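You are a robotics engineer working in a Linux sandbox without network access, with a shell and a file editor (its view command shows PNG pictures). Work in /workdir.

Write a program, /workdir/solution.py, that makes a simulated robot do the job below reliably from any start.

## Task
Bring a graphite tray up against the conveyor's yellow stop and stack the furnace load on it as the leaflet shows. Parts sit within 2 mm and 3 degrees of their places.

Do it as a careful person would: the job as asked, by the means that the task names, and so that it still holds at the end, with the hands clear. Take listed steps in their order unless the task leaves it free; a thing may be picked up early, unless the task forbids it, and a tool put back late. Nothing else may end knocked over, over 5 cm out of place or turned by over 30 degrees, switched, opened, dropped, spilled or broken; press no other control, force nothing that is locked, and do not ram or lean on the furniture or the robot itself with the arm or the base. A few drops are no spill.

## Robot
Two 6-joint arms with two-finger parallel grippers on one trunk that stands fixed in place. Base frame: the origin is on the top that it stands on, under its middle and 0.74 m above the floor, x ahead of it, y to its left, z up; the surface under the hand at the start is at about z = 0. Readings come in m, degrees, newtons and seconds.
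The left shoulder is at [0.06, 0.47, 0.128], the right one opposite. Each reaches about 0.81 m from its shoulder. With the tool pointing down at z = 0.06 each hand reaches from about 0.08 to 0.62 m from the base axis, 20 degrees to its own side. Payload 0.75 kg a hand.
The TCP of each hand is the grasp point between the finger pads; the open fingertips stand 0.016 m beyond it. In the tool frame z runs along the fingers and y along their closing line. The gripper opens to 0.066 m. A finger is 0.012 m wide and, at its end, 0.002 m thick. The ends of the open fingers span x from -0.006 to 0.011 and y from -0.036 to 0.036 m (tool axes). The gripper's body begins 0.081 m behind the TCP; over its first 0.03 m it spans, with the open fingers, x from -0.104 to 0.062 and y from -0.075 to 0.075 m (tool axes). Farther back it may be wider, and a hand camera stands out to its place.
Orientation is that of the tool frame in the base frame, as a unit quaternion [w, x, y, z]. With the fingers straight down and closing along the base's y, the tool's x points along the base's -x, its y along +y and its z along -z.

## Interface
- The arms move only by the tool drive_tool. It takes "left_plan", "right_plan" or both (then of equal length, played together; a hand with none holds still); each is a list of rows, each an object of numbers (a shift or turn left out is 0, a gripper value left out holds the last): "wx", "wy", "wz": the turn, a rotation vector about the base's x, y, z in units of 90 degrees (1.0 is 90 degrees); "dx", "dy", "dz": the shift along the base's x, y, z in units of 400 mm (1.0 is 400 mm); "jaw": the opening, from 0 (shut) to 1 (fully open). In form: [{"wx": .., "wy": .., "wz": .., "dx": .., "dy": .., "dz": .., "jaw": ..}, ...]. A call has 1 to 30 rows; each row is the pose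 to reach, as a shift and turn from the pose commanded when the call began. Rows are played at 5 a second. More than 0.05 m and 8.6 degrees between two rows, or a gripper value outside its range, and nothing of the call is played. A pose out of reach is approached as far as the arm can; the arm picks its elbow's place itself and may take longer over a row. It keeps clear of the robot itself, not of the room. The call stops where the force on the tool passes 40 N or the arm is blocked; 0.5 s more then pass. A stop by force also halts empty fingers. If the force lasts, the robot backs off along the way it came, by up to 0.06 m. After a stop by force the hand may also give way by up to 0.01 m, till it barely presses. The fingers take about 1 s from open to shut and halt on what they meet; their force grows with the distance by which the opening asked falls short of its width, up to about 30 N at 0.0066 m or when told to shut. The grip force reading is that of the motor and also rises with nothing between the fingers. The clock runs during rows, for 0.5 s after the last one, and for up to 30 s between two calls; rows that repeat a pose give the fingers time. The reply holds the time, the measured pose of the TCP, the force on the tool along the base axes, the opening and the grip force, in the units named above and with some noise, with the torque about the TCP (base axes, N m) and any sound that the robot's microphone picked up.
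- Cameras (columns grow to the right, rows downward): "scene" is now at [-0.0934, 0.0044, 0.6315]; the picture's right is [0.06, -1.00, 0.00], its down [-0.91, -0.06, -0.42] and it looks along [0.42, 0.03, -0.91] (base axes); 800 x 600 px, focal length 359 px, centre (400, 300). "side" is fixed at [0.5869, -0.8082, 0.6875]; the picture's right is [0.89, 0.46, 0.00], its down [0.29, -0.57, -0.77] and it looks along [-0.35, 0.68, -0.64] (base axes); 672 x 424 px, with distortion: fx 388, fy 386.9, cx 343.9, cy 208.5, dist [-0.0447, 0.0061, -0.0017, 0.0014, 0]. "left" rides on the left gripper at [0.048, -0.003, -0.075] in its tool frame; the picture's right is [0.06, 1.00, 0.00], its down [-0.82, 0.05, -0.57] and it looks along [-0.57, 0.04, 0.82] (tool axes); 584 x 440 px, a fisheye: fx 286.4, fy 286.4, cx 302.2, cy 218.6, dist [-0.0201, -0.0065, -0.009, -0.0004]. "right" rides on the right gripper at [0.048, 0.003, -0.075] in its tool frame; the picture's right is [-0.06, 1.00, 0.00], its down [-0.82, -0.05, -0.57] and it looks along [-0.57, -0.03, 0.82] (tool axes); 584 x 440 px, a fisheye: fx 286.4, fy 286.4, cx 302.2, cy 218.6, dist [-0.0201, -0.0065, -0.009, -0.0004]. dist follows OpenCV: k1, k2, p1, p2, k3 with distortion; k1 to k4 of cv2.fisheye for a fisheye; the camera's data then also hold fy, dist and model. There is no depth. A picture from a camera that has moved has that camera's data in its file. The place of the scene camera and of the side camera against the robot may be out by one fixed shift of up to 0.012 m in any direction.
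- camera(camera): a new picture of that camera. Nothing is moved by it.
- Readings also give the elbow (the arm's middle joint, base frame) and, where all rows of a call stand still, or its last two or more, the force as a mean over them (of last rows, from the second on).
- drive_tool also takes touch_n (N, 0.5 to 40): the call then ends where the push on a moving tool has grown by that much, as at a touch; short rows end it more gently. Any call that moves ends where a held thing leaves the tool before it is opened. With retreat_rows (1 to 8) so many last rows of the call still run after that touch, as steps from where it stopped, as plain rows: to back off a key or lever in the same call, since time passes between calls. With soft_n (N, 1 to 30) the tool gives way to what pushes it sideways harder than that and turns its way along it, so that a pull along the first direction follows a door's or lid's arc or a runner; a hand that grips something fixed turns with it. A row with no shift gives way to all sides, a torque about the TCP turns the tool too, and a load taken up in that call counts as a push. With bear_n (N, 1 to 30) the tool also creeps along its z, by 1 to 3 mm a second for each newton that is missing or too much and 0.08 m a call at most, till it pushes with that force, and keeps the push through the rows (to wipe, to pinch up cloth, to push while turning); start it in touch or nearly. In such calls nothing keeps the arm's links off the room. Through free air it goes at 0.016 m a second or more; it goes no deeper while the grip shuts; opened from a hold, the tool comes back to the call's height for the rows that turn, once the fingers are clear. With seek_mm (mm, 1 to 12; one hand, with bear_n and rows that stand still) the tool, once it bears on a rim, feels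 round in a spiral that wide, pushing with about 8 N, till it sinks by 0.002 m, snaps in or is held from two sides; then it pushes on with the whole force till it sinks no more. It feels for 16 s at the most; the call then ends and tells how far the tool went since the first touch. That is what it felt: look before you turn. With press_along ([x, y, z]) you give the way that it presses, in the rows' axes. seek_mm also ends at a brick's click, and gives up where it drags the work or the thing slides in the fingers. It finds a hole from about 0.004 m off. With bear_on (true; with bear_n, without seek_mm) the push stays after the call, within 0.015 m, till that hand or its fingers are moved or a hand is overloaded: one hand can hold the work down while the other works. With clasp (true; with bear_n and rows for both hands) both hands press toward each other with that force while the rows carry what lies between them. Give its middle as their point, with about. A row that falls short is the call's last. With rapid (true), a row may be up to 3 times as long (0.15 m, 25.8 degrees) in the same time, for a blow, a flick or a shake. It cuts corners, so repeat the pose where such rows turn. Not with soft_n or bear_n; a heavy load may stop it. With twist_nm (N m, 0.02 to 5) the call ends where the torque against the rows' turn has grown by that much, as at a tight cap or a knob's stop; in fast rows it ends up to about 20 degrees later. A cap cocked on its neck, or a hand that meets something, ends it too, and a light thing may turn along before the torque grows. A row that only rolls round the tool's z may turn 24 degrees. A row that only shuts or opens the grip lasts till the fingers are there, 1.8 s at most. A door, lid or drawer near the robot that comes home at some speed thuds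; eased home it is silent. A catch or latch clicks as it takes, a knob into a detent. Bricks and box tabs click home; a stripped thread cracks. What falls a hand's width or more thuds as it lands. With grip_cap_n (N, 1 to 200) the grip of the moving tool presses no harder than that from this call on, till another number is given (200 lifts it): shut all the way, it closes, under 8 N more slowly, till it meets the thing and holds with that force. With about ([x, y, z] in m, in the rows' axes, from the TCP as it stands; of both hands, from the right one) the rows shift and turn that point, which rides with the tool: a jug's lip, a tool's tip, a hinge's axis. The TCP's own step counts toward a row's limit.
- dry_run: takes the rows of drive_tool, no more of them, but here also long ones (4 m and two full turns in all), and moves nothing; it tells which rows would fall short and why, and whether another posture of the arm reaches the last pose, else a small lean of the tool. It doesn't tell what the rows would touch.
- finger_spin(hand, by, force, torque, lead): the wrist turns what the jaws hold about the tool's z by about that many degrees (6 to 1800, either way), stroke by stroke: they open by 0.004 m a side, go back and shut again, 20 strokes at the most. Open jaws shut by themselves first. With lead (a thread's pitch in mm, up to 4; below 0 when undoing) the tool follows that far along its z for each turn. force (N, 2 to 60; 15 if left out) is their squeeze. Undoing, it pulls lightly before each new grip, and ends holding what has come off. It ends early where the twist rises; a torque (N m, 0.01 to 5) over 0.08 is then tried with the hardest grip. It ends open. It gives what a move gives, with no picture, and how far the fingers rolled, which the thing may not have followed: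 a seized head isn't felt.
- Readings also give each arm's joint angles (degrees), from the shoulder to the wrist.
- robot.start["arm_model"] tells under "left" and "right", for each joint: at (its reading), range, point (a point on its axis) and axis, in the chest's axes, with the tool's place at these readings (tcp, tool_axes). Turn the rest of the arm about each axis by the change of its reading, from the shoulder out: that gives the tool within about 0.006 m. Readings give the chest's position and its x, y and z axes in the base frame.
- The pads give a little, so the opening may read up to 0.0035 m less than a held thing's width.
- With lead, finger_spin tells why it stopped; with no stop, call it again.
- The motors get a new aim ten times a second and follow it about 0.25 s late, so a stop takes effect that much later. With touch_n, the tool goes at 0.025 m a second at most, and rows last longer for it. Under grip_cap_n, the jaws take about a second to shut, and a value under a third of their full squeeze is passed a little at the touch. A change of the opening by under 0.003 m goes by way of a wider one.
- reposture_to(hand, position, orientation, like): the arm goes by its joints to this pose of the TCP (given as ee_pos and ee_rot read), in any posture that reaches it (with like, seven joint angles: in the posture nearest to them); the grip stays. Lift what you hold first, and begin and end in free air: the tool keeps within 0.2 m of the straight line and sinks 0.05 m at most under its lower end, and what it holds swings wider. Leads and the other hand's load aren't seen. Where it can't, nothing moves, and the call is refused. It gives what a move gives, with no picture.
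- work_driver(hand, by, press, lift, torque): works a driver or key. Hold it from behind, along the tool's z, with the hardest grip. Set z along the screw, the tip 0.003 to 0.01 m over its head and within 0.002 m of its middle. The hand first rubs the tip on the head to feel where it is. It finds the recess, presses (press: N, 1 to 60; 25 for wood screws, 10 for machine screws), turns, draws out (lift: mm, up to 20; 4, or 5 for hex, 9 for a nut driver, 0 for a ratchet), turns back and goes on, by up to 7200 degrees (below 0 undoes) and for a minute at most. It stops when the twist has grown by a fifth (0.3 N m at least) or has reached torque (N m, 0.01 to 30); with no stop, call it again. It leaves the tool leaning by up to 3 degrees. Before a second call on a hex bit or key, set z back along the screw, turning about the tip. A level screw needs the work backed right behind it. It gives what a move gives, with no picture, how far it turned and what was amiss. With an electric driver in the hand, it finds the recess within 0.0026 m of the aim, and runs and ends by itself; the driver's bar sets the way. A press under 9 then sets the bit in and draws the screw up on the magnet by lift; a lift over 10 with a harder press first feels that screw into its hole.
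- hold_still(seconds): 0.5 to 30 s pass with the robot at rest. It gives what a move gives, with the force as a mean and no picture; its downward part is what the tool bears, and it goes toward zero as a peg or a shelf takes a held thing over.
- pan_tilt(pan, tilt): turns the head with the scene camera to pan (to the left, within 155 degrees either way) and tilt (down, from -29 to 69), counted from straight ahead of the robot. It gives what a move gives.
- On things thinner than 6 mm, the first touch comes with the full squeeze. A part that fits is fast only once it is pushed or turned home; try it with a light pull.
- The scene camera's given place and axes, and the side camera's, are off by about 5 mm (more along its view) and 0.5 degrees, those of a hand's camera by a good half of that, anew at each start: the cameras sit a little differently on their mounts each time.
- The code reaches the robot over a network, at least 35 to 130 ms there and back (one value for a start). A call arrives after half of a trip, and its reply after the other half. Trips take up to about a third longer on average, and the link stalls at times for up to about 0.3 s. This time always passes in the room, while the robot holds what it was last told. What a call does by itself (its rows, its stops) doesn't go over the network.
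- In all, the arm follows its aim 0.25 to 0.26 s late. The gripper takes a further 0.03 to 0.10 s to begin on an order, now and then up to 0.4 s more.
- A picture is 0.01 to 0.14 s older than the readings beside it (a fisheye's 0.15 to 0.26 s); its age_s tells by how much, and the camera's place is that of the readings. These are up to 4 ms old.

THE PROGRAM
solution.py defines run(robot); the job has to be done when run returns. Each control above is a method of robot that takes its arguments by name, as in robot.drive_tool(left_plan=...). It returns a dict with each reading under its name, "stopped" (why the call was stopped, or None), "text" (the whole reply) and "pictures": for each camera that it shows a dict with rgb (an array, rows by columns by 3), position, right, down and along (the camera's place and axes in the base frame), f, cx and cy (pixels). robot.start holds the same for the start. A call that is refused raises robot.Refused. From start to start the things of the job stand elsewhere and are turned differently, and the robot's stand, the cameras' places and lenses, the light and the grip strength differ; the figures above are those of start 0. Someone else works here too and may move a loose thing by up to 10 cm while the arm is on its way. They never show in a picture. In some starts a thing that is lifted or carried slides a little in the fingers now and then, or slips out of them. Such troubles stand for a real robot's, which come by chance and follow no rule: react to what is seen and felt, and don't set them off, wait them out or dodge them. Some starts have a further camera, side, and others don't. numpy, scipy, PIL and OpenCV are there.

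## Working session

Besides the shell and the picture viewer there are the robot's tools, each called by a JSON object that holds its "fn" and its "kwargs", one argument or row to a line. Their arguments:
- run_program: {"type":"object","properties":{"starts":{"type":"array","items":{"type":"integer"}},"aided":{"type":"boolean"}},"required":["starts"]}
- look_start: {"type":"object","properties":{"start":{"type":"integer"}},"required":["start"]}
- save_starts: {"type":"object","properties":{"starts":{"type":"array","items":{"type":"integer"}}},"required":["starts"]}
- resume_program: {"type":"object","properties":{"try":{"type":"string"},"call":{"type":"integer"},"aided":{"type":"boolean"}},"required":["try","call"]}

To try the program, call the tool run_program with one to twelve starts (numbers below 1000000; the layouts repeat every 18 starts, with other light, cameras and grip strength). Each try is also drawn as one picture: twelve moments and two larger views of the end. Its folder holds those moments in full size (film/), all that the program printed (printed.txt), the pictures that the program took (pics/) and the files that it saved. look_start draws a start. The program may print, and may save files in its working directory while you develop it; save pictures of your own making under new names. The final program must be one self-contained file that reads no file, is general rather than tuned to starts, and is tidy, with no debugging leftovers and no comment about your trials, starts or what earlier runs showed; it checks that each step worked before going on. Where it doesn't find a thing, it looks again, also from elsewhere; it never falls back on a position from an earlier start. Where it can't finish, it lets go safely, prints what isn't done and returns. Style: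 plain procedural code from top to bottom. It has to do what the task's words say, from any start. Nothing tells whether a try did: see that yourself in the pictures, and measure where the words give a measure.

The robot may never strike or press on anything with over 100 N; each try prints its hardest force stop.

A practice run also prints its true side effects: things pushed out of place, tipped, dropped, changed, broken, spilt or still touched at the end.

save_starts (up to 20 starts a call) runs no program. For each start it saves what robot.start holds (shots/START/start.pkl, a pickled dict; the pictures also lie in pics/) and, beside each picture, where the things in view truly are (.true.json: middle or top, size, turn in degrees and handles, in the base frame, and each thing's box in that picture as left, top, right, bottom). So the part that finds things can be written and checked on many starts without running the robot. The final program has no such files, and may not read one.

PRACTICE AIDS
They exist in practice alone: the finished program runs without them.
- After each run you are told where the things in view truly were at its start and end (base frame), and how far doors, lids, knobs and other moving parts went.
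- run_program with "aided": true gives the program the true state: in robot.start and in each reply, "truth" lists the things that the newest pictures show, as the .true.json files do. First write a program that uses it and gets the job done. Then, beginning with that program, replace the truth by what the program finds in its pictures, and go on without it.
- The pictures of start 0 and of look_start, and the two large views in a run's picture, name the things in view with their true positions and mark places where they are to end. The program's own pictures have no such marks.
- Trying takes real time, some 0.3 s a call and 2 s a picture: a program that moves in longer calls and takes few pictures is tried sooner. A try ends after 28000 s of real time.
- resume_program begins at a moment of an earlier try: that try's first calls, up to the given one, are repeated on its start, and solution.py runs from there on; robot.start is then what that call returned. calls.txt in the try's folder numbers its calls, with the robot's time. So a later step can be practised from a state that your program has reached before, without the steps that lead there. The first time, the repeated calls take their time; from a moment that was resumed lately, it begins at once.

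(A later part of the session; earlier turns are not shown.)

```bash
cd /workdir; wc -l src/*.py; cat build.sh mk.sh; cat src/a_base.py
```

```text
  361 src/a_base.py
  294 src/b_arm.py
  617 src/c_see.py
  663 src/d_job.py
 1935 total
cd /workdir; cat src/a_base.py src/b_arm.py src/c_see.py src/d_job.py > main.py
# usage: mk.sh experiment.py  -> solution.py that runs a frozen copy of main.py with logging
cd /workdir; sh build.sh; n=$(date +%H%M%S); mkdir -p frozen/$n; cp main.py hooks.py dbg.py frozen/$n/; cp $1 frozen/$n/exp.py
cat > solution.py <<EOT
import os; os.environ['OMP_NUM_THREADS']='1'; os.environ['OPENBLAS_NUM_THREADS']='1'
import sys, traceback; sys.path.insert(0,'/workdir/frozen/$n')
import main, hooks, dbg, exp, cv2
cv2.setNumThreads(1)
def run(robot):
    r=dbg.Tap(robot); out=sys.stdout; sys.stdout=open('log.txt','w'); hooks.install(main,r)
    try: exp.job(main,r)
    except Exception: traceback.print_exc(file=sys.stdout)
    sys.stdout.close(); sys.stdout=out
    print(''.join(l[:150] for l in open('log.txt').readlines()[-2:]))
EOT
"""Brings a graphite tray up against the conveyor's stop and stacks the furnace load on it.

The load, as the leaflet shows it: six rings in the tray's pockets, four posts in its corner
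seats, the second tray on the posts, and six bushes in that tray's pockets.

Both arms are calibrated against the conveyor from their own pictures. Things are located by
fitting models of their edges to those pictures, and every grip and path is checked against a
model of the room. Lengths are in metres and angles in radians; a pose is a 4 x 4 matrix.
"""
from itertools import product
from types import SimpleNamespace as Record

import cv2
import numpy as np
from numpy.linalg import inv, norm
from scipy.spatial import ConvexHull
from scipy.spatial.transform import Rotation

MM = 0.001
DEG = np.pi / 180

# The conveyor. Origin: on the table under the middle of the stop's inner face; y along the belt.
BELT_TOP, BELT_END = 46 * MM, 637 * MM
RAIL_IN, RAIL_OUT, RAIL_TOP, RAIL_START = 88.7 * MM, 105.8 * MM, 55.3 * MM, -29.4 * MM
STOP_HALF, STOP_BACK, STOP_TOP = 88.1 * MM, -23.7 * MM, 67.4 * MM

# A tray. Origin: the middle of its top face; y along its length.
TRAY_X, TRAY_Y, TRAY_THICK = 85 * MM, 122.5 * MM, 7 * MM
HANDLE_X, HANDLE_Y, HANDLE_TOP = 6.6 * MM, 34.5 * MM, 19.2 * MM
POCKETS = [(x * MM, y * MM) for y in (58, 0, -58) for x in (48, -48)]
SEATS = [(x * MM, y * MM) for y in (104, -104) for x in (66, -66)]
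POCKET_RADIUS, SEAT_RADIUS, HOLE_RADIUS, RECESS = 15.75 * MM, 10.6 * MM, 5.7 * MM, 3 * MM

# The parts. Origin: the middle of the bottom face. `steps` are (radius, bottom, top); `rims` and
# `bore` are the (radius, height) at which the rounded edges show; `tips` is the height of the
# fingertips in a grip, and `width` the size that they grip. A part rights itself from a lean of
# `rights`; a fallen one rests at one of the leans `falls` and is gripped at the height `waist`.
SHAPES = {
    "ring": Record(count=6, steps=MM * np.array([(15, 0, 14)]), tips=6 * MM, width=30 * MM,
                   rights=41 * DEG, falls=[90 * DEG], waist=7 * MM,
                   rims=MM * np.array([(14.83, 1.2), (14.75, 12.85)]), bore=MM * np.array([(9.1, 0.5), (9, 13.5)])),
    "post": Record(count=4, steps=MM * np.array([(10, 0, 33), (5, 33, 40)]), tips=19 * MM, width=20 * MM,
                   rights=21 * DEG, falls=[90 * DEG], waist=20 * MM,
                   rims=MM * np.array([(9.9, 0.3), (9.96, 32.7), (4.9, 33.2), (4.85, 37.7), (2.3, 39.8)]), bore=[]),
    "bush": Record(count=6, steps=MM * np.array([(15, 0, 5), (10, 5, 22)]), tips=10.5 * MM, width=20 * MM,
                   rights=41 * DEG, falls=[106 * DEG, 180 * DEG], waist=15 * MM,
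                   rims=MM * np.array([(14.85, 1.2), (14.8, 4.2), (10.1, 5.3), (9.63, 21)]), bore=MM * np.array([(6, 0.5), (6, 21.5)])),
}
PART_COUNT = sum(shape.count for shape in SHAPES.values())
TALLEST_PART, PIN, STOREY, STACK_TOP = 41 * MM, 7 * MM, 37 * MM, 115 * MM

# The leaflet, a card that leans back. Origin: the middle of its bottom edge; y along that edge.
CARD_HALF, CARD_TOP, CARD_LEAN = 210 * MM, 262 * MM, 0.55

# The hand and the arm. Joints: swing, shoulder, elbow, forearm roll, wrist pitch, tool roll.
FULL_OPENING, TIP_X, TIP_Z = 66 * MM, 2 * MM, 16 * MM
JOINT_AXES = (2, 1, 1, 0, 1, 0)
JOINT_LOW = DEG * np.array([-150, -178, 18, -120, 15, -168])
JOINT_HIGH = DEG * np.array([150, -11, 163, 120, 121, 168])
JOINT_SLACK = DEG * np.array([0.2, 0.55, 0.35, 0.15, 0.2, 0.15])
JOINT_PLAY = DEG * np.array([0.1, 0.1, 0.1, 0.3, 0.3, 0.3])
JOINT_LEAD = DEG * np.array([1.0, 1.4, 1.8, 1.5, 1.8, 1.5])
TILTS = DEG * np.arange(-20, 31, 5)
HOVER = 50 * MM

# The bench stands in a corner: no part of an arm goes farther ahead or to the left than this.
LIMIT_AHEAD, LIMIT_LEFT = 0.72, 0.585

GREY, YELLOW, GREEN, BLUE, UNSEEN = range(5)
MOST_SETBACKS = 25
RANDOM = np.random.default_rng(0)


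class Setback(Exception):
    """A step that did not work out."""


# ---------------------------------------------------------------- poses and solids

def frame(position=(0, 0, 0), turn=(0, 0, 0)):
    """The pose (or poses) with this position and rotation vector."""
    position, turn = np.broadcast_arrays(np.asarray(position, float), np.asarray(turn, float))
    pose = np.zeros(position.shape[:-1] + (4, 4))
    pose[..., :3, :3] = Rotation.from_rotvec(turn.reshape(-1, 3).copy()).as_matrix().reshape(turn.shape + (3,))
    pose[..., :3, 3] = position
    pose[..., 3, 3] = 1
    return pose


def twist(six):
    return frame(six[..., :3], six[..., 3:])


def planar(three):
    return twist(three @ np.eye(6)[[0, 1, 5]])


def spin(axis, angle):
    return frame(turn=np.multiply.outer(angle, np.eye(3)[axis]))


def turn_of(pose):
    return Rotation.from_matrix(pose[..., :3, :3]).as_rotvec()


def lean_of(pose):
    return np.arccos(np.clip(pose[2, 2], -1, 1))


def carry(pose, points):
    """The points, given in the pose's own frame, in its parent frame."""
    points = np.asarray(points, float)
    if points.ndim == 1:
        return pose[..., :3, :3] @ points + pose[..., :3, 3]
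    return points @ np.swapaxes(pose[..., :3, :3], -1, -2) + pose[..., None, :3, 3]


def raised(pose, height):
    return frame((0, 0, height)) @ pose


def box(x0, x1, y0, y1, z0, z1):
    """A solid is a list of planes, each with its outward normal."""
    return np.array([[-1, 0, 0, x0], [1, 0, 0, -x1], [0, -1, 0, y0], [0, 1, 0, -y1], [0, 0, -1, z0], [0, 0, 1, -z1]], float)


def drum(radius, z0, z1, sides=12):
    a = np.arange(sides) * 2 * np.pi / sides
    return np.vstack([np.c_[np.cos(a), np.sin(a), 0 * a, 0 * a - radius], [0, 0, -1, z0], [0, 0, 1, -z1]])


def hull(points):
    return np.unique(np.round(ConvexHull(points).equations, 7), axis=0)


def placed(pose, solids):
    back = inv(pose)
    return [solid @ back for solid in solids]


def distance(points, solids):
    """A lower bound on each point's distance from the nearest solid; negative inside."""
    flat = np.asarray(points, np.float32).reshape(-1, 3).T
    least = np.full(flat.shape[1], 1, np.float32)
    for solid in solids:
        solid = solid.astype(np.float32)
        least = np.minimum(least, (solid[:, :3] @ flat + solid[:, 3:]).max(0))
    return least.reshape(np.shape(points)[:-1])


def cast(eye, rays, solids, grow=0.0):
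    """For each ray from the eye: how many of its lengths to the first solid, and which that is."""
    depth, which = np.full(len(rays), np.inf), np.full(len(rays), -1)
    for index, solid in enumerate(solids):
        height = (solid[:, :3] @ eye + solid[:, 3] - grow)[:, None]
        rate = solid[:, :3] @ rays.T + 1e-15
        meets = -height / rate
        enter = np.where(rate < 0, meets, 0).max(0)
        first = (enter < np.where(rate > 0, meets, np.inf).min(0)) & (enter < depth)
        depth[first], which[first] = enter[first], index
    return depth, which


def hidden(eye, points, solids, grow=0.0):
    return cast(eye, points - eye, solids, grow)[0] < 1


def grid(*axes):
    return np.stack(np.meshgrid(*axes, indexing="ij"), -1).reshape(-1, len(axes)).astype(float)


def hoop(radius, z, count):
    a = np.arange(count) * 2 * np.pi / count
    return np.c_[radius * np.cos(a), radius * np.sin(a), 0 * a + z]


# ---------------------------------------------------------------- models of the things

def line(a, b, count):
    """An edge is a list of short pieces: start, end, whether it is a dark line, and its weight."""
    points = np.linspace(a, b, count + 1)
    return np.c_[points[:-1], points[1:], np.zeros(count), np.ones(count)]


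def circle(centre, radius, count=40, dark=False):
    points = hoop(radius / np.cos(np.pi / count), 0, count) + centre
    return np.c_[points, np.roll(points, -1, 0), np.full(count, dark), np.ones(count)]


def rectangle(x0, x1, y0, y1, z, counts):
    corners = [(x0, y0, z), (x1, y0, z), (x1, y1, z), (x0, y1, z)]
    return np.vstack([line(corners[i], corners[(i + 1) % 4], counts[i % 2]) for i in range(4)])


def middles(edges):
    return (edges[:, :3] + edges[:, 3:6]) / 2


def weighted(edges, weight):
    return np.c_[edges[:, :7], edges[:, 7] * weight]


def facing(edges, eye):
    """For an anticlockwise outline: the sine of the angle at which its outer wall is seen."""
    outward, view = np.cross(edges[:, 3:6] - edges[:, :3], (0, 0, 1)), eye - middles(edges)
    return (outward * view).sum(1) / norm(outward, axis=1) / norm(view, axis=1)


def wall_angle(edges, eye, height):
    """The angle that the outer wall of this height takes up at the eye."""
    return facing(edges, eye) * height / norm(eye - middles(edges), axis=1)


def conveyor_edges(eye):
    foot = line((TRAY_X, 0, BELT_TOP), (-TRAY_X, 0, BELT_TOP), 50)
    return np.vstack([rectangle(-RAIL_OUT, -RAIL_IN, RAIL_START, BELT_END, RAIL_TOP, (4, 150)),
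                      rectangle(RAIL_IN, RAIL_OUT, RAIL_START, BELT_END, RAIL_TOP, (4, 150)),
                      rectangle(-STOP_HALF, STOP_HALF, STOP_BACK, 0, STOP_TOP, (50, 6)),
                      weighted(foot, facing(foot, eye) > 0.05)])


def conveyor_solids():
    """The stop, the two rails, the belt and the motor."""
    return [box(-STOP_HALF, STOP_HALF, STOP_BACK, 0, 0, STOP_TOP),
            box(-RAIL_OUT, -RAIL_IN, RAIL_START, BELT_END, 0, RAIL_TOP),
            box(RAIL_IN, RAIL_OUT, RAIL_START, BELT_END, 0, RAIL_TOP),
            box(-RAIL_IN, RAIL_IN, 0, BELT_END, 0, BELT_TOP),
            box(RAIL_OUT, 0.16, 0.45, BELT_END, 0, 0.06)]


def tray_edges(eye, aloft=False):
    """A wall too thin to be resolved shows as one dark line, a thicker one as two edges. The long
    sides count only when the tray is aloft, for on the belt they run too near the rails."""
    thin, edges = 0.6 * DEG, []
    for (x, y), radius in [(xy, POCKET_RADIUS) for xy in POCKETS] + [(xy, SEAT_RADIUS) for xy in SEATS]:
        middle = circle((x, y, -RECESS / 2), radius, dark=True)
        wall = -wall_angle(middle, eye, RECESS) / thin
        edges += [weighted(middle, (wall > 0.1) & (wall < 1)),
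                  weighted(circle((x, y, 0), radius), (wall >= 1) + 0.3 * (wall < -0.1)),
                  weighted(circle((x, y, -RECESS), radius), wall >= 1)]
    for x, y in SEATS:
        if norm(eye[:2] - (x, y)) < eye[2]:
            top = circle((x, y, -RECESS), HOLE_RADIUS, 24)
            edges += [weighted(top, facing(top, eye) > 0.15),
                      weighted(circle((x, y, -TRAY_THICK), HOLE_RADIUS, 24), facing(top, eye) < -0.2)]
    top, foot = (rectangle(-TRAY_X, TRAY_X, -TRAY_Y, TRAY_Y, z, (54, 70)) for z in (0, -TRAY_THICK))
    wall, counts = wall_angle(top, eye, TRAY_THICK) / thin, aloft | (np.abs(middles(top)[:, 0]) < 0.08)
    edges += [weighted(top, counts & ((wall < 0) | (wall > 1))), weighted(foot, counts & (wall > 1))]
    top, foot = (rectangle(-HANDLE_X, HANDLE_X, -HANDLE_Y, HANDLE_Y, z, (4, 20)) for z in (HANDLE_TOP, 0))
    seen = facing(top, eye)
    return np.vstack(edges + [weighted(top, (seen > 0.1) + 0.3 * (seen < 0)), weighted(foot, seen > 0.1)])


def tray_solids():
    return [box(-TRAY_X, TRAY_X, -TRAY_Y, TRAY_Y, -TRAY_THICK, -RECESS),
            box(-HANDLE_X, HANDLE_X, -HANDLE_Y, HANDLE_Y, 0, HANDLE_TOP)]


def part_edges(kind, eye):
    """The rims and the outline of a part's walls, as far as the part itself does not hide them."""
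    shape = SHAPES[kind]
    edges = [circle((0, 0, z), radius, int(radius / 0.35 / MM)) for radius, z in [*shape.rims, *shape.bore]]
    if kind == "post":
        edges[3] = weighted(edges[3], facing(edges[3], eye) < -0.15)
    for low, high in zip(shape.rims, shape.rims[1:]):
        if high[1] - low[1] > 4 * MM and norm(eye[:2]) > low[0]:
            for side in (-1, 1):
                a = np.arctan2(eye[1], eye[0]) + side * np.arccos(low[0] / norm(eye[:2]))
                edges.append(line(*[(r * np.cos(a), r * np.sin(a), z) for r, z in (low, high)], int((high[1] - low[1]) / 2 / MM)))
    edges = np.vstack(edges)
    toward = eye - middles(edges)
    way = middles(edges)[:, None] + (toward / norm(toward, axis=1, keepdims=True))[:, None] * np.arange(1, 45)[:, None] * MM
    radius = np.hypot(way[..., 0], way[..., 1])
    within = radius < np.interp(way[..., 2], *shape.rims.T[::-1], 0, 0) - 0.25 * MM
    hollow = radius < shape.bore[0, 0] + 0.25 * MM if len(shape.bore) else False
    return edges[(edges[:, 7] > 0) & ~(within > hollow).any(1)]


def part_solids(kind):
    return [drum(*step) for step in SHAPES[kind].steps]


def card_solid():
    card = hull([(x, y, z) for x, z in ((0, 0), (CARD_LEAN * CARD_TOP, CARD_TOP), (0.2, 0)) for y in (-CARD_HALF, CARD_HALF)])
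    return card - (0, 0, 0, 5 * MM)


def finger_corners(opening, side, back):
    """The four corners of a finger's section, this far back from its tip."""
    front, rear = 5.8 * MM + 0.19 * back, -2.4 * MM - 0.36 * back
    inner, outer = opening / 2 + 0.1 * back, opening / 2 + 2 * MM + 0.43 * back
    return np.array([(x, side * y, TIP_Z - back) for x in (front, rear) for y in (inner, outer)])


def knuckle_corners(opening, side):
    outline = ((-28, -55), (-24, -40), (18, -38), (25, -41), (28, -49), (25, -57), (17, -80), (-20, -85))
    return np.array([(x * MM, side * (opening / 2 + y * MM), z * MM) for x, z in outline for y in (6, 28)])


def finger_edges(opening):
    edges = []
    for side in (-1, 1):
        tip, root = finger_corners(opening, side, 0), finger_corners(opening, side, 25 * MM)
        edges += [line(tip[0], tip[2], 8), line(tip[1], root[1], 16), line(tip[2], root[2], 16)]
    return np.vstack(edges)


def finger_solids(opening):
    fingers = [np.vstack([finger_corners(opening, side, back) for back in (0, 56 * MM)]) for side in (-1, 1)]
    knuckles = [knuckle_corners(opening, side) for side in (-1, 1)]
    return [hull(points) for points in fingers + knuckles] + [box(-0.104, 0.02, -0.075, 0.075, -0.12, -0.075)]


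def hand_points(opening):
    """Points all over the fingers, the camera, the gripper's body and the wrist."""
    fingers = [finger_corners(opening, side, back) for side in (-1, 1) for back in np.arange(0, 56, 5) * MM]
    knuckles = [knuckle_corners(opening, side) for side in (-1, 1)]
    camera = grid((0.033, 0.064), (-0.016, 0.016), (-0.09, -0.062))
    under = grid(np.linspace(-0.104, 0.062, 11), np.linspace(-0.075, 0.075, 10), [-0.081])
    upper = grid((-0.11, -0.02, 0.062), (-0.075, 0, 0.075), [-0.14])
    return np.vstack(fingers + knuckles + [camera, under, upper, hoop(0.05, -0.19, 8), hoop(0.05, -0.24, 8)])


def thing_points(kind):
    if kind == "tray":
        return middles(rectangle(-TRAY_X, TRAY_X, -TRAY_Y, TRAY_Y, -TRAY_THICK, (12, 16)))
    return np.vstack([hoop(radius, z, 12) for radius, bottom, top in SHAPES[kind].steps for z in (bottom, top)])


def half_way(kind):
    return np.array([0, 0, SHAPES[kind].steps[-1, 2] / 2])


def centre_of(part):
    return carry(part.pose, half_way(part.kind))


def fallen(part):
    return lean_of(part.pose) > 25 * DEG


def resting(kind, heading, lean):
    """A part's pose with its middle above the origin and its lowest point level with it."""
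    pose = spin(2, heading) @ spin(1, lean) @ frame(-half_way(kind))
    return raised(pose, -carry(pose, thing_points(kind))[:, 2].min())


def thing_solids(thing):
    return placed(thing.pose, tray_solids() if thing.kind == "tray" else part_solids(thing.kind))


def room_solids(w):
    """What stands fixed: the conveyor, the leaflet, the walls, and the robot's own mast and feet."""
    return placed(w.conveyor, conveyor_solids()) + placed(w.card, [card_solid()]) + w.fixtures


def obstacles(w, but=None):
    things = [thing for thing in w.trays + w.parts if thing is not but and not thing.held]
    return room_solids(w) + [solid for thing in things for solid in thing_solids(thing)] + w.reserved
```

```bash
cd /workdir; cat src/b_arm.py
```

```text
# ---------------------------------------------------------------- the arms

def read_pose(reading, name):
    w, x, y, z = reading[name + "_ee_rot"]
    return frame(reading[name + "_ee_pos"], Rotation.from_quat([x, y, z, w]).as_rotvec())


def camera_pose(data):
    axes = Rotation.from_matrix(np.array([data["right"], data["down"], data["along"]], float).T)
    return frame(data["position"], axes.as_rotvec())


def new_arm(start, name, index):
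    """`offsets`, `base` and `mount` are what calibration finds; `aim` is the pose last commanded."""
    model = start["arm_model"][name]
    shoulder, elbow, wrist, tcp = np.array([model["point"][i] for i in (1, 3, 5)] + [model["tcp"]])
    arm = Record(name=name, index=index, shoulder=shoulder + start["chest position"],
                 links=(0, norm(elbow - shoulder), norm(wrist - elbow), 0, norm(tcp - wrist), 0),
                 offsets=np.zeros(6), base=np.eye(4), slack=np.zeros(6), bias=np.zeros(6),
                 aim=read_pose(start, name), adrift=True, parked=False, holds=None, grip=None, grasp=None,
                 stance=None, righting=False, unloaded=None)
    arm.mount = inv(arm.aim) @ camera_pose(start["pictures"][name])
    take_reading(arm, start)
    arm.came_from = arm.joints
    return arm


def chain(arm, joints):
    """The frames of the six joints and of the tool, on the arm as it is drawn."""
    pose, frames = frame(arm.shoulder), []
    for i, axis in enumerate(JOINT_AXES):
        frames.append(pose @ spin(axis, joints[..., i]))
        pose = frames[-1] @ frame((arm.links[i], 0, 0))
    return frames + [pose @ spin(1, 90 * DEG)]


def unchain(arm, pose):
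    """The joint angles for a pose of the drawn arm; the elbow comes out straight if it is too far."""
    _, upper, fore, _, hand, _ = arm.links
    x, y, z = np.moveaxis(carry(pose, (0, 0, -hand)) - arm.shoulder, -1, 0)
    bend = np.arccos(np.clip((x * x + y * y + z * z - upper ** 2 - fore ** 2) / (2 * upper * fore), -1, 1))
    swing = np.arctan2(y, x)
    pitch = -np.arctan2(z, np.hypot(x, y)) - np.arctan2(fore * np.sin(bend), upper + fore * np.cos(bend))
    rest = spin(1, -pitch - bend) @ spin(2, -swing) @ pose @ spin(1, -90 * DEG)
    return np.stack([swing, pitch, bend, np.arctan2(rest[..., 1, 0], -rest[..., 2, 0]),
                     np.arccos(np.clip(rest[..., 0, 0], -1, 1)), np.arctan2(rest[..., 0, 1], rest[..., 0, 2])], -1)


def tool_at(arm, joints=None):
    """Where the tool truly is at these joint readings (by default the present ones)."""
    return arm.base @ chain(arm, (arm.joints if joints is None else joints) + arm.offsets)[-1]


def joints_for(arm, pose):
    return unchain(arm, inv(arm.base) @ pose) - arm.offsets


def elbow_clear(arm, joints):
    """Whether the back of the elbow, which sticks out behind a folded arm, stays off the wall."""
    corners = carry(chain(arm, joints)[1], grid([0.294], (-0.045, 0.045), [0.089]))
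    return corners[..., 1].max(-1) < LIMIT_LEFT


def strain(arm, joints):
    """A cost for an awkward posture; infinite for one that the arm cannot take."""
    cost = np.maximum(0, 45 * DEG - joints[..., 2]) / (8 * DEG) + np.abs(joints[..., 5]) / (70 * DEG)
    return np.where(((joints > JOINT_LOW) & (joints < JOINT_HIGH)).all(-1) & elbow_clear(arm, joints), cost, np.inf)


def pointing(heading, tilt, roll=0.0):
    """The tool pointing down with its camera behind it, tilted toward the heading and rolled."""
    return spin(2, heading) @ spin(1, np.pi - tilt) @ spin(0, roll)


def heading_to(arm, point):
    return np.arctan2(point[1] - arm.shoulder[1], point[0] - arm.shoulder[0])


def take_reading(arm, reading):
    arm.reading = reading
    arm.joints = unchain(arm, read_pose(reading, arm.name))
    arm.opening = reading[arm.name + "_grip_width"]
    if arm.holds:
        arm.holds.pose = tool_at(arm) @ arm.grip


def drive(w, arm, path, opening=None):
    """Plays rows of joint angles. Each joint is led by its friction's slack in the way that it turns."""
    commands, last = [], arm.joints if len(path) == 1 else path[0]
    for joints in path:
        arm.slack = np.where(np.abs(joints - last) > 1e-5, np.sign(joints - last) * JOINT_SLACK, arm.slack)
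        commands.append(joints + arm.slack + arm.bias)
        last = joints
    command(w, arm, chain(arm, np.array(commands))[-1], opening)


def command(w, arm, poses, opening=None):
    """Sends poses of the drawn arm, in calls that keep to the limits."""
    steps, last = [], arm.aim
    for pose in poses:
        shift, turn = pose[:3, 3] - last[:3, 3], turn_of(pose @ inv(last))
        count = int(max(norm(shift) / 0.048, norm(turn) / (8.3 * DEG))) + 1
        steps += [frame(last[:3, 3] + share * shift, share * turn) @ frame(turn=turn_of(last))
                  for share in np.arange(1, count + 1) / count]
        last = pose
    while steps:
        rows, start = [], arm.aim
        while steps and len(rows) < 30 and norm(turn_of(arm.aim @ inv(start))) < 160 * DEG:
            arm.aim = steps.pop(0)
            values = np.r_[(arm.aim[:3, 3] - start[:3, 3]) / 0.4, turn_of(arm.aim @ inv(start)) / (90 * DEG)]
            rows.append(dict(zip(("dx", "dy", "dz", "wx", "wy", "wz"), values.tolist())))
            if opening is not None:
                rows[-1]["jaw"] = float(min(1, opening / FULL_OPENING))
        take_reading(arm, w.robot.drive_tool(**{arm.name + "_plan": rows}))
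        arm.parked = False
        if arm.reading["stopped"]:
            arm.aim, arm.adrift = read_pose(arm.reading, arm.name), True
            raise Setback(f"the {arm.name} arm was stopped ({arm.reading['stopped']})")
        if has_slipped(arm):
            raise Setback(f"the {arm.holds.kind} has slipped out of the {arm.name} hand")


def has_slipped(arm):
    return arm.holds is not None and arm.opening < 8 * MM


def set_jaws(w, arm, opening):
    command(w, arm, [arm.aim], opening)


def relax(w, arm):
    """Takes the push off whatever the hand bears on, without moving it."""
    arm.slack = np.zeros(6)
    command(w, arm, chain(arm, (arm.joints + arm.bias)[None])[-1])


def take_up_aim(w, arm):
    """Commands an absolute pose in free air, so that later shifts start from a known one."""
    arm.aim = read_pose(arm.reading, arm.name)
    x, y, z, real = Rotation.from_matrix(arm.aim[:3, :3]).as_quat().tolist()
    try:
        take_reading(arm, w.robot.reposture_to(hand=arm.name, position=arm.aim[:3, 3].tolist(), orientation=[real, x, y, z],
                                               like=[float(a) for a in arm.reading[arm.name + "_joint angles"]]))
    except w.robot.Refused:
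        pass
    arm.adrift = False


def eased(count):
    share = np.arange(count + 1) / count
    return (share - np.sin(2 * np.pi * share) / (4 * np.pi))[:, None]


def sweep(arm, start, goal):
    """Rows that turn all joints evenly from start to goal."""
    poses = tool_at(arm, np.linspace(start, goal, 6))
    length = norm(np.diff(poses[:, :3, 3], axis=0), axis=1).sum()
    turn = norm(turn_of(poses[1:] @ inv(poses[:-1])), axis=1).sum()
    return start + eased(int(max(length / 0.026, turn / (5.3 * DEG))) + 2) * (goal - start)


def straight(arm, start, goal, stride=8 * MM):
    """Rows that take the tool along a straight line between two poses."""
    move = inv(start) @ goal
    share = eased(int(max(norm(move[:3, 3]) / stride, norm(turn_of(move)) / (4 * DEG))) + 2)
    return joints_for(arm, start @ frame(share * move[:3, 3], share * turn_of(move)))


def moving_points(arm, opening):
    held = [carry(arm.grip, thing_points(arm.holds.kind))] if arm.holds else []
    return np.vstack([hand_points(opening)] + held)


def clearance(poses, points, solids):
    return distance(carry(poses, points), solids).min(-1)


def loose_parts_layer():
    """Keeps the hands above the height at which parts may stand unseen."""
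    return box(-1, 1, -1, 1, -1, TALLEST_PART)


def lifted_to(arm, joints, height, radius):
    """The joint angles with the tool at least this high and, if given, this far from the shoulder."""
    pose = tool_at(arm, joints)
    out = np.r_[pose[:2, 3] - arm.shoulder[:2], 0]
    shift = (0, 0, max(0, height - pose[2, 3])) + out * ((radius or norm(out)) / norm(out) - 1)
    return np.clip(joints_for(arm, frame(shift) @ pose), JOINT_LOW, JOINT_HIGH)


def find_way(w, arm, start, goal, opening):
    """The lowest way between two sets of joint angles that keeps clear of everything, or else the
    best there is; and by how much it falls short of the room wanted."""
    points, solids = moving_points(arm, opening), obstacles(w) + [loose_parts_layer()]
    ends = tool_at(arm, np.array([start, goal]))
    room_at_ends = clearance(ends, points, solids)
    least, way = np.inf, None
    for radius, height in product((None, 0.42, 0.32, 0.26), (0, 0.085, 0.11, 0.135, 0.16, 0.2, 0.25)):
        stations = [start, lifted_to(arm, start, height, radius), lifted_to(arm, goal, height, radius), goal]
        path = np.vstack([sweep(arm, a, b)[1:] for a, b in zip(stations, stations[1:]) if np.abs(a - b).max() > 1e-4] + [goal])
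        poses = tool_at(arm, np.vstack([path, (path[1:] + path[:-1]) / 2]))
        from_ends = norm(poses[:, None, :3, 3] - ends[:, :3, 3], axis=2)
        wanted = np.minimum(15 * MM, (room_at_ends - 2 * MM + 0.15 * from_ends).min(1))
        lack = (wanted - clearance(poses, points, solids)).max() + (not elbow_clear(arm, path).all())
        if lack < least:
            least, way = lack, path
        if lack <= 0:
            break
    return way, least


def parking(arm):
    return joints_for(arm, frame((arm.shoulder[0] + 0.28, arm.shoulder[1], 0.22)) @ pointing(0.0, 0.0))


def route(w, arm, goal, opening):
    """Like find_way, but by way of the arm's last or its parking place where that is clearer."""
    best = find_way(w, arm, arm.joints, goal, opening)
    for via in (arm.came_from, parking(arm)):
        if best[1] > 2 * MM:
            (first, a), (second, b) = find_way(w, arm, arm.joints, via, opening), find_way(w, arm, via, goal, opening)
            best = min(best, (np.vstack([first, second]), max(a, b) + MM), key=lambda way: way[1])
    return best


def travel(w, arm, goal, opening=None):
    if arm.adrift and tool_at(arm)[2, 3] > 0.1 and not arm.holds:
        take_up_aim(w, arm)
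    way, lack = route(w, arm, goal, max(arm.opening, opening or 0))
    if lack > 10 * MM:
        raise Setback(f"the {arm.name} arm has no clear way")
    arm.came_from = arm.joints
    drive(w, arm, np.vstack([arm.joints, way]), opening)


def park(w, arm):
    """Draws the arm back over its own side of the table."""
    travel(w, arm, parking(arm), None if arm.holds else FULL_OPENING)
    arm.parked = True


def go(w, arm, goal, opening=None):
    """Travels once the other arm is out of the way."""
    other = w.arms[1 - arm.index]
    if not other.parked:
        park(w, other)
    travel(w, arm, goal, opening)


def lead_in(arm, goal, onward):
    """Joint offsets from which to come in, so that every joint is still turning as it arrives and
    stops where its friction always leaves it, while the tool hardly swerves. If the tool is to move
    on from there, each joint comes in the way that it will go on turning."""
    pose = tool_at(arm, goal)
    rates = (tool_at(arm, goal + 1e-4 * np.eye(6))[:, :3, 3] - pose[:3, 3]) / 1e-4
    natural = goal - joints_for(arm, frame(5 * MM * np.asarray(onward)) @ pose)
    leads = np.array(list(product((-1, 1), [0], *[(-1, 1)] * 4))) * JOINT_LEAD
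    leads[:, 1] = np.clip((14 * MM - leads @ rates[:, 2]) / rates[1, 2], -3.5 * DEG, -JOINT_LEAD[1])
    shift = leads @ rates
    swerve = norm(shift[:, :2], axis=1) / np.maximum(shift[:, 2], 1e-4)
    against = (np.sign(leads) != np.sign(natural)) @ np.abs(natural) / (0.5 * DEG)
    return leads[np.argmin(swerve + against)], rates[1]


def settle(w, arm, goal, tolerance, tries, onward=(0, 0, 0)):
    """Brings the arm to these joint angles from just above, and learns its bias from each miss."""
    lead, fall = lead_in(arm, goal, onward)
    shares = np.array([1, 1, 0.7, 0.45, 0.27, 0.14, 0.06, 0.02, 0, 0])[:, None]
    for done in range(tries):
        drive(w, arm, np.vstack([arm.joints, goal + shares * lead]))
        miss = tool_at(arm)[:3, 3] - tool_at(arm, goal)[:3, 3]
        aside = norm(miss - fall * miss[2] / fall[2])
        arm.bias += (goal - arm.joints) * (0.8 if aside > 2 * MM or abs(miss[2]) > 5 * MM else 1 / (done + 1.6))
        if aside < tolerance * (1 + done / 5) and abs(miss[2]) < 3.5 * MM:
            return


def shift_tool(w, arm, shift, stride=4 * MM):
    here = tool_at(arm)
    drive(w, arm, straight(arm, here, frame(shift) @ here, stride))


def dipped(arm, joints, depth):
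    """The joint angles with the tool lowered by the shoulder alone."""
    return joints + np.eye(6)[1] * depth / norm(tool_at(arm, joints)[:2, 3] - arm.shoulder[:2])


def dip(w, arm, depth):
    """Lowers the hand by the shoulder alone, so that the other joints stay where they are."""
    start = unchain(arm, arm.aim)
    path = start + eased(int(abs(depth) / (3 * MM)) + 2)[1:] * (dipped(arm, start, depth) - start)
    command(w, arm, chain(arm, np.vstack([path, path[-1]]))[-1])
```

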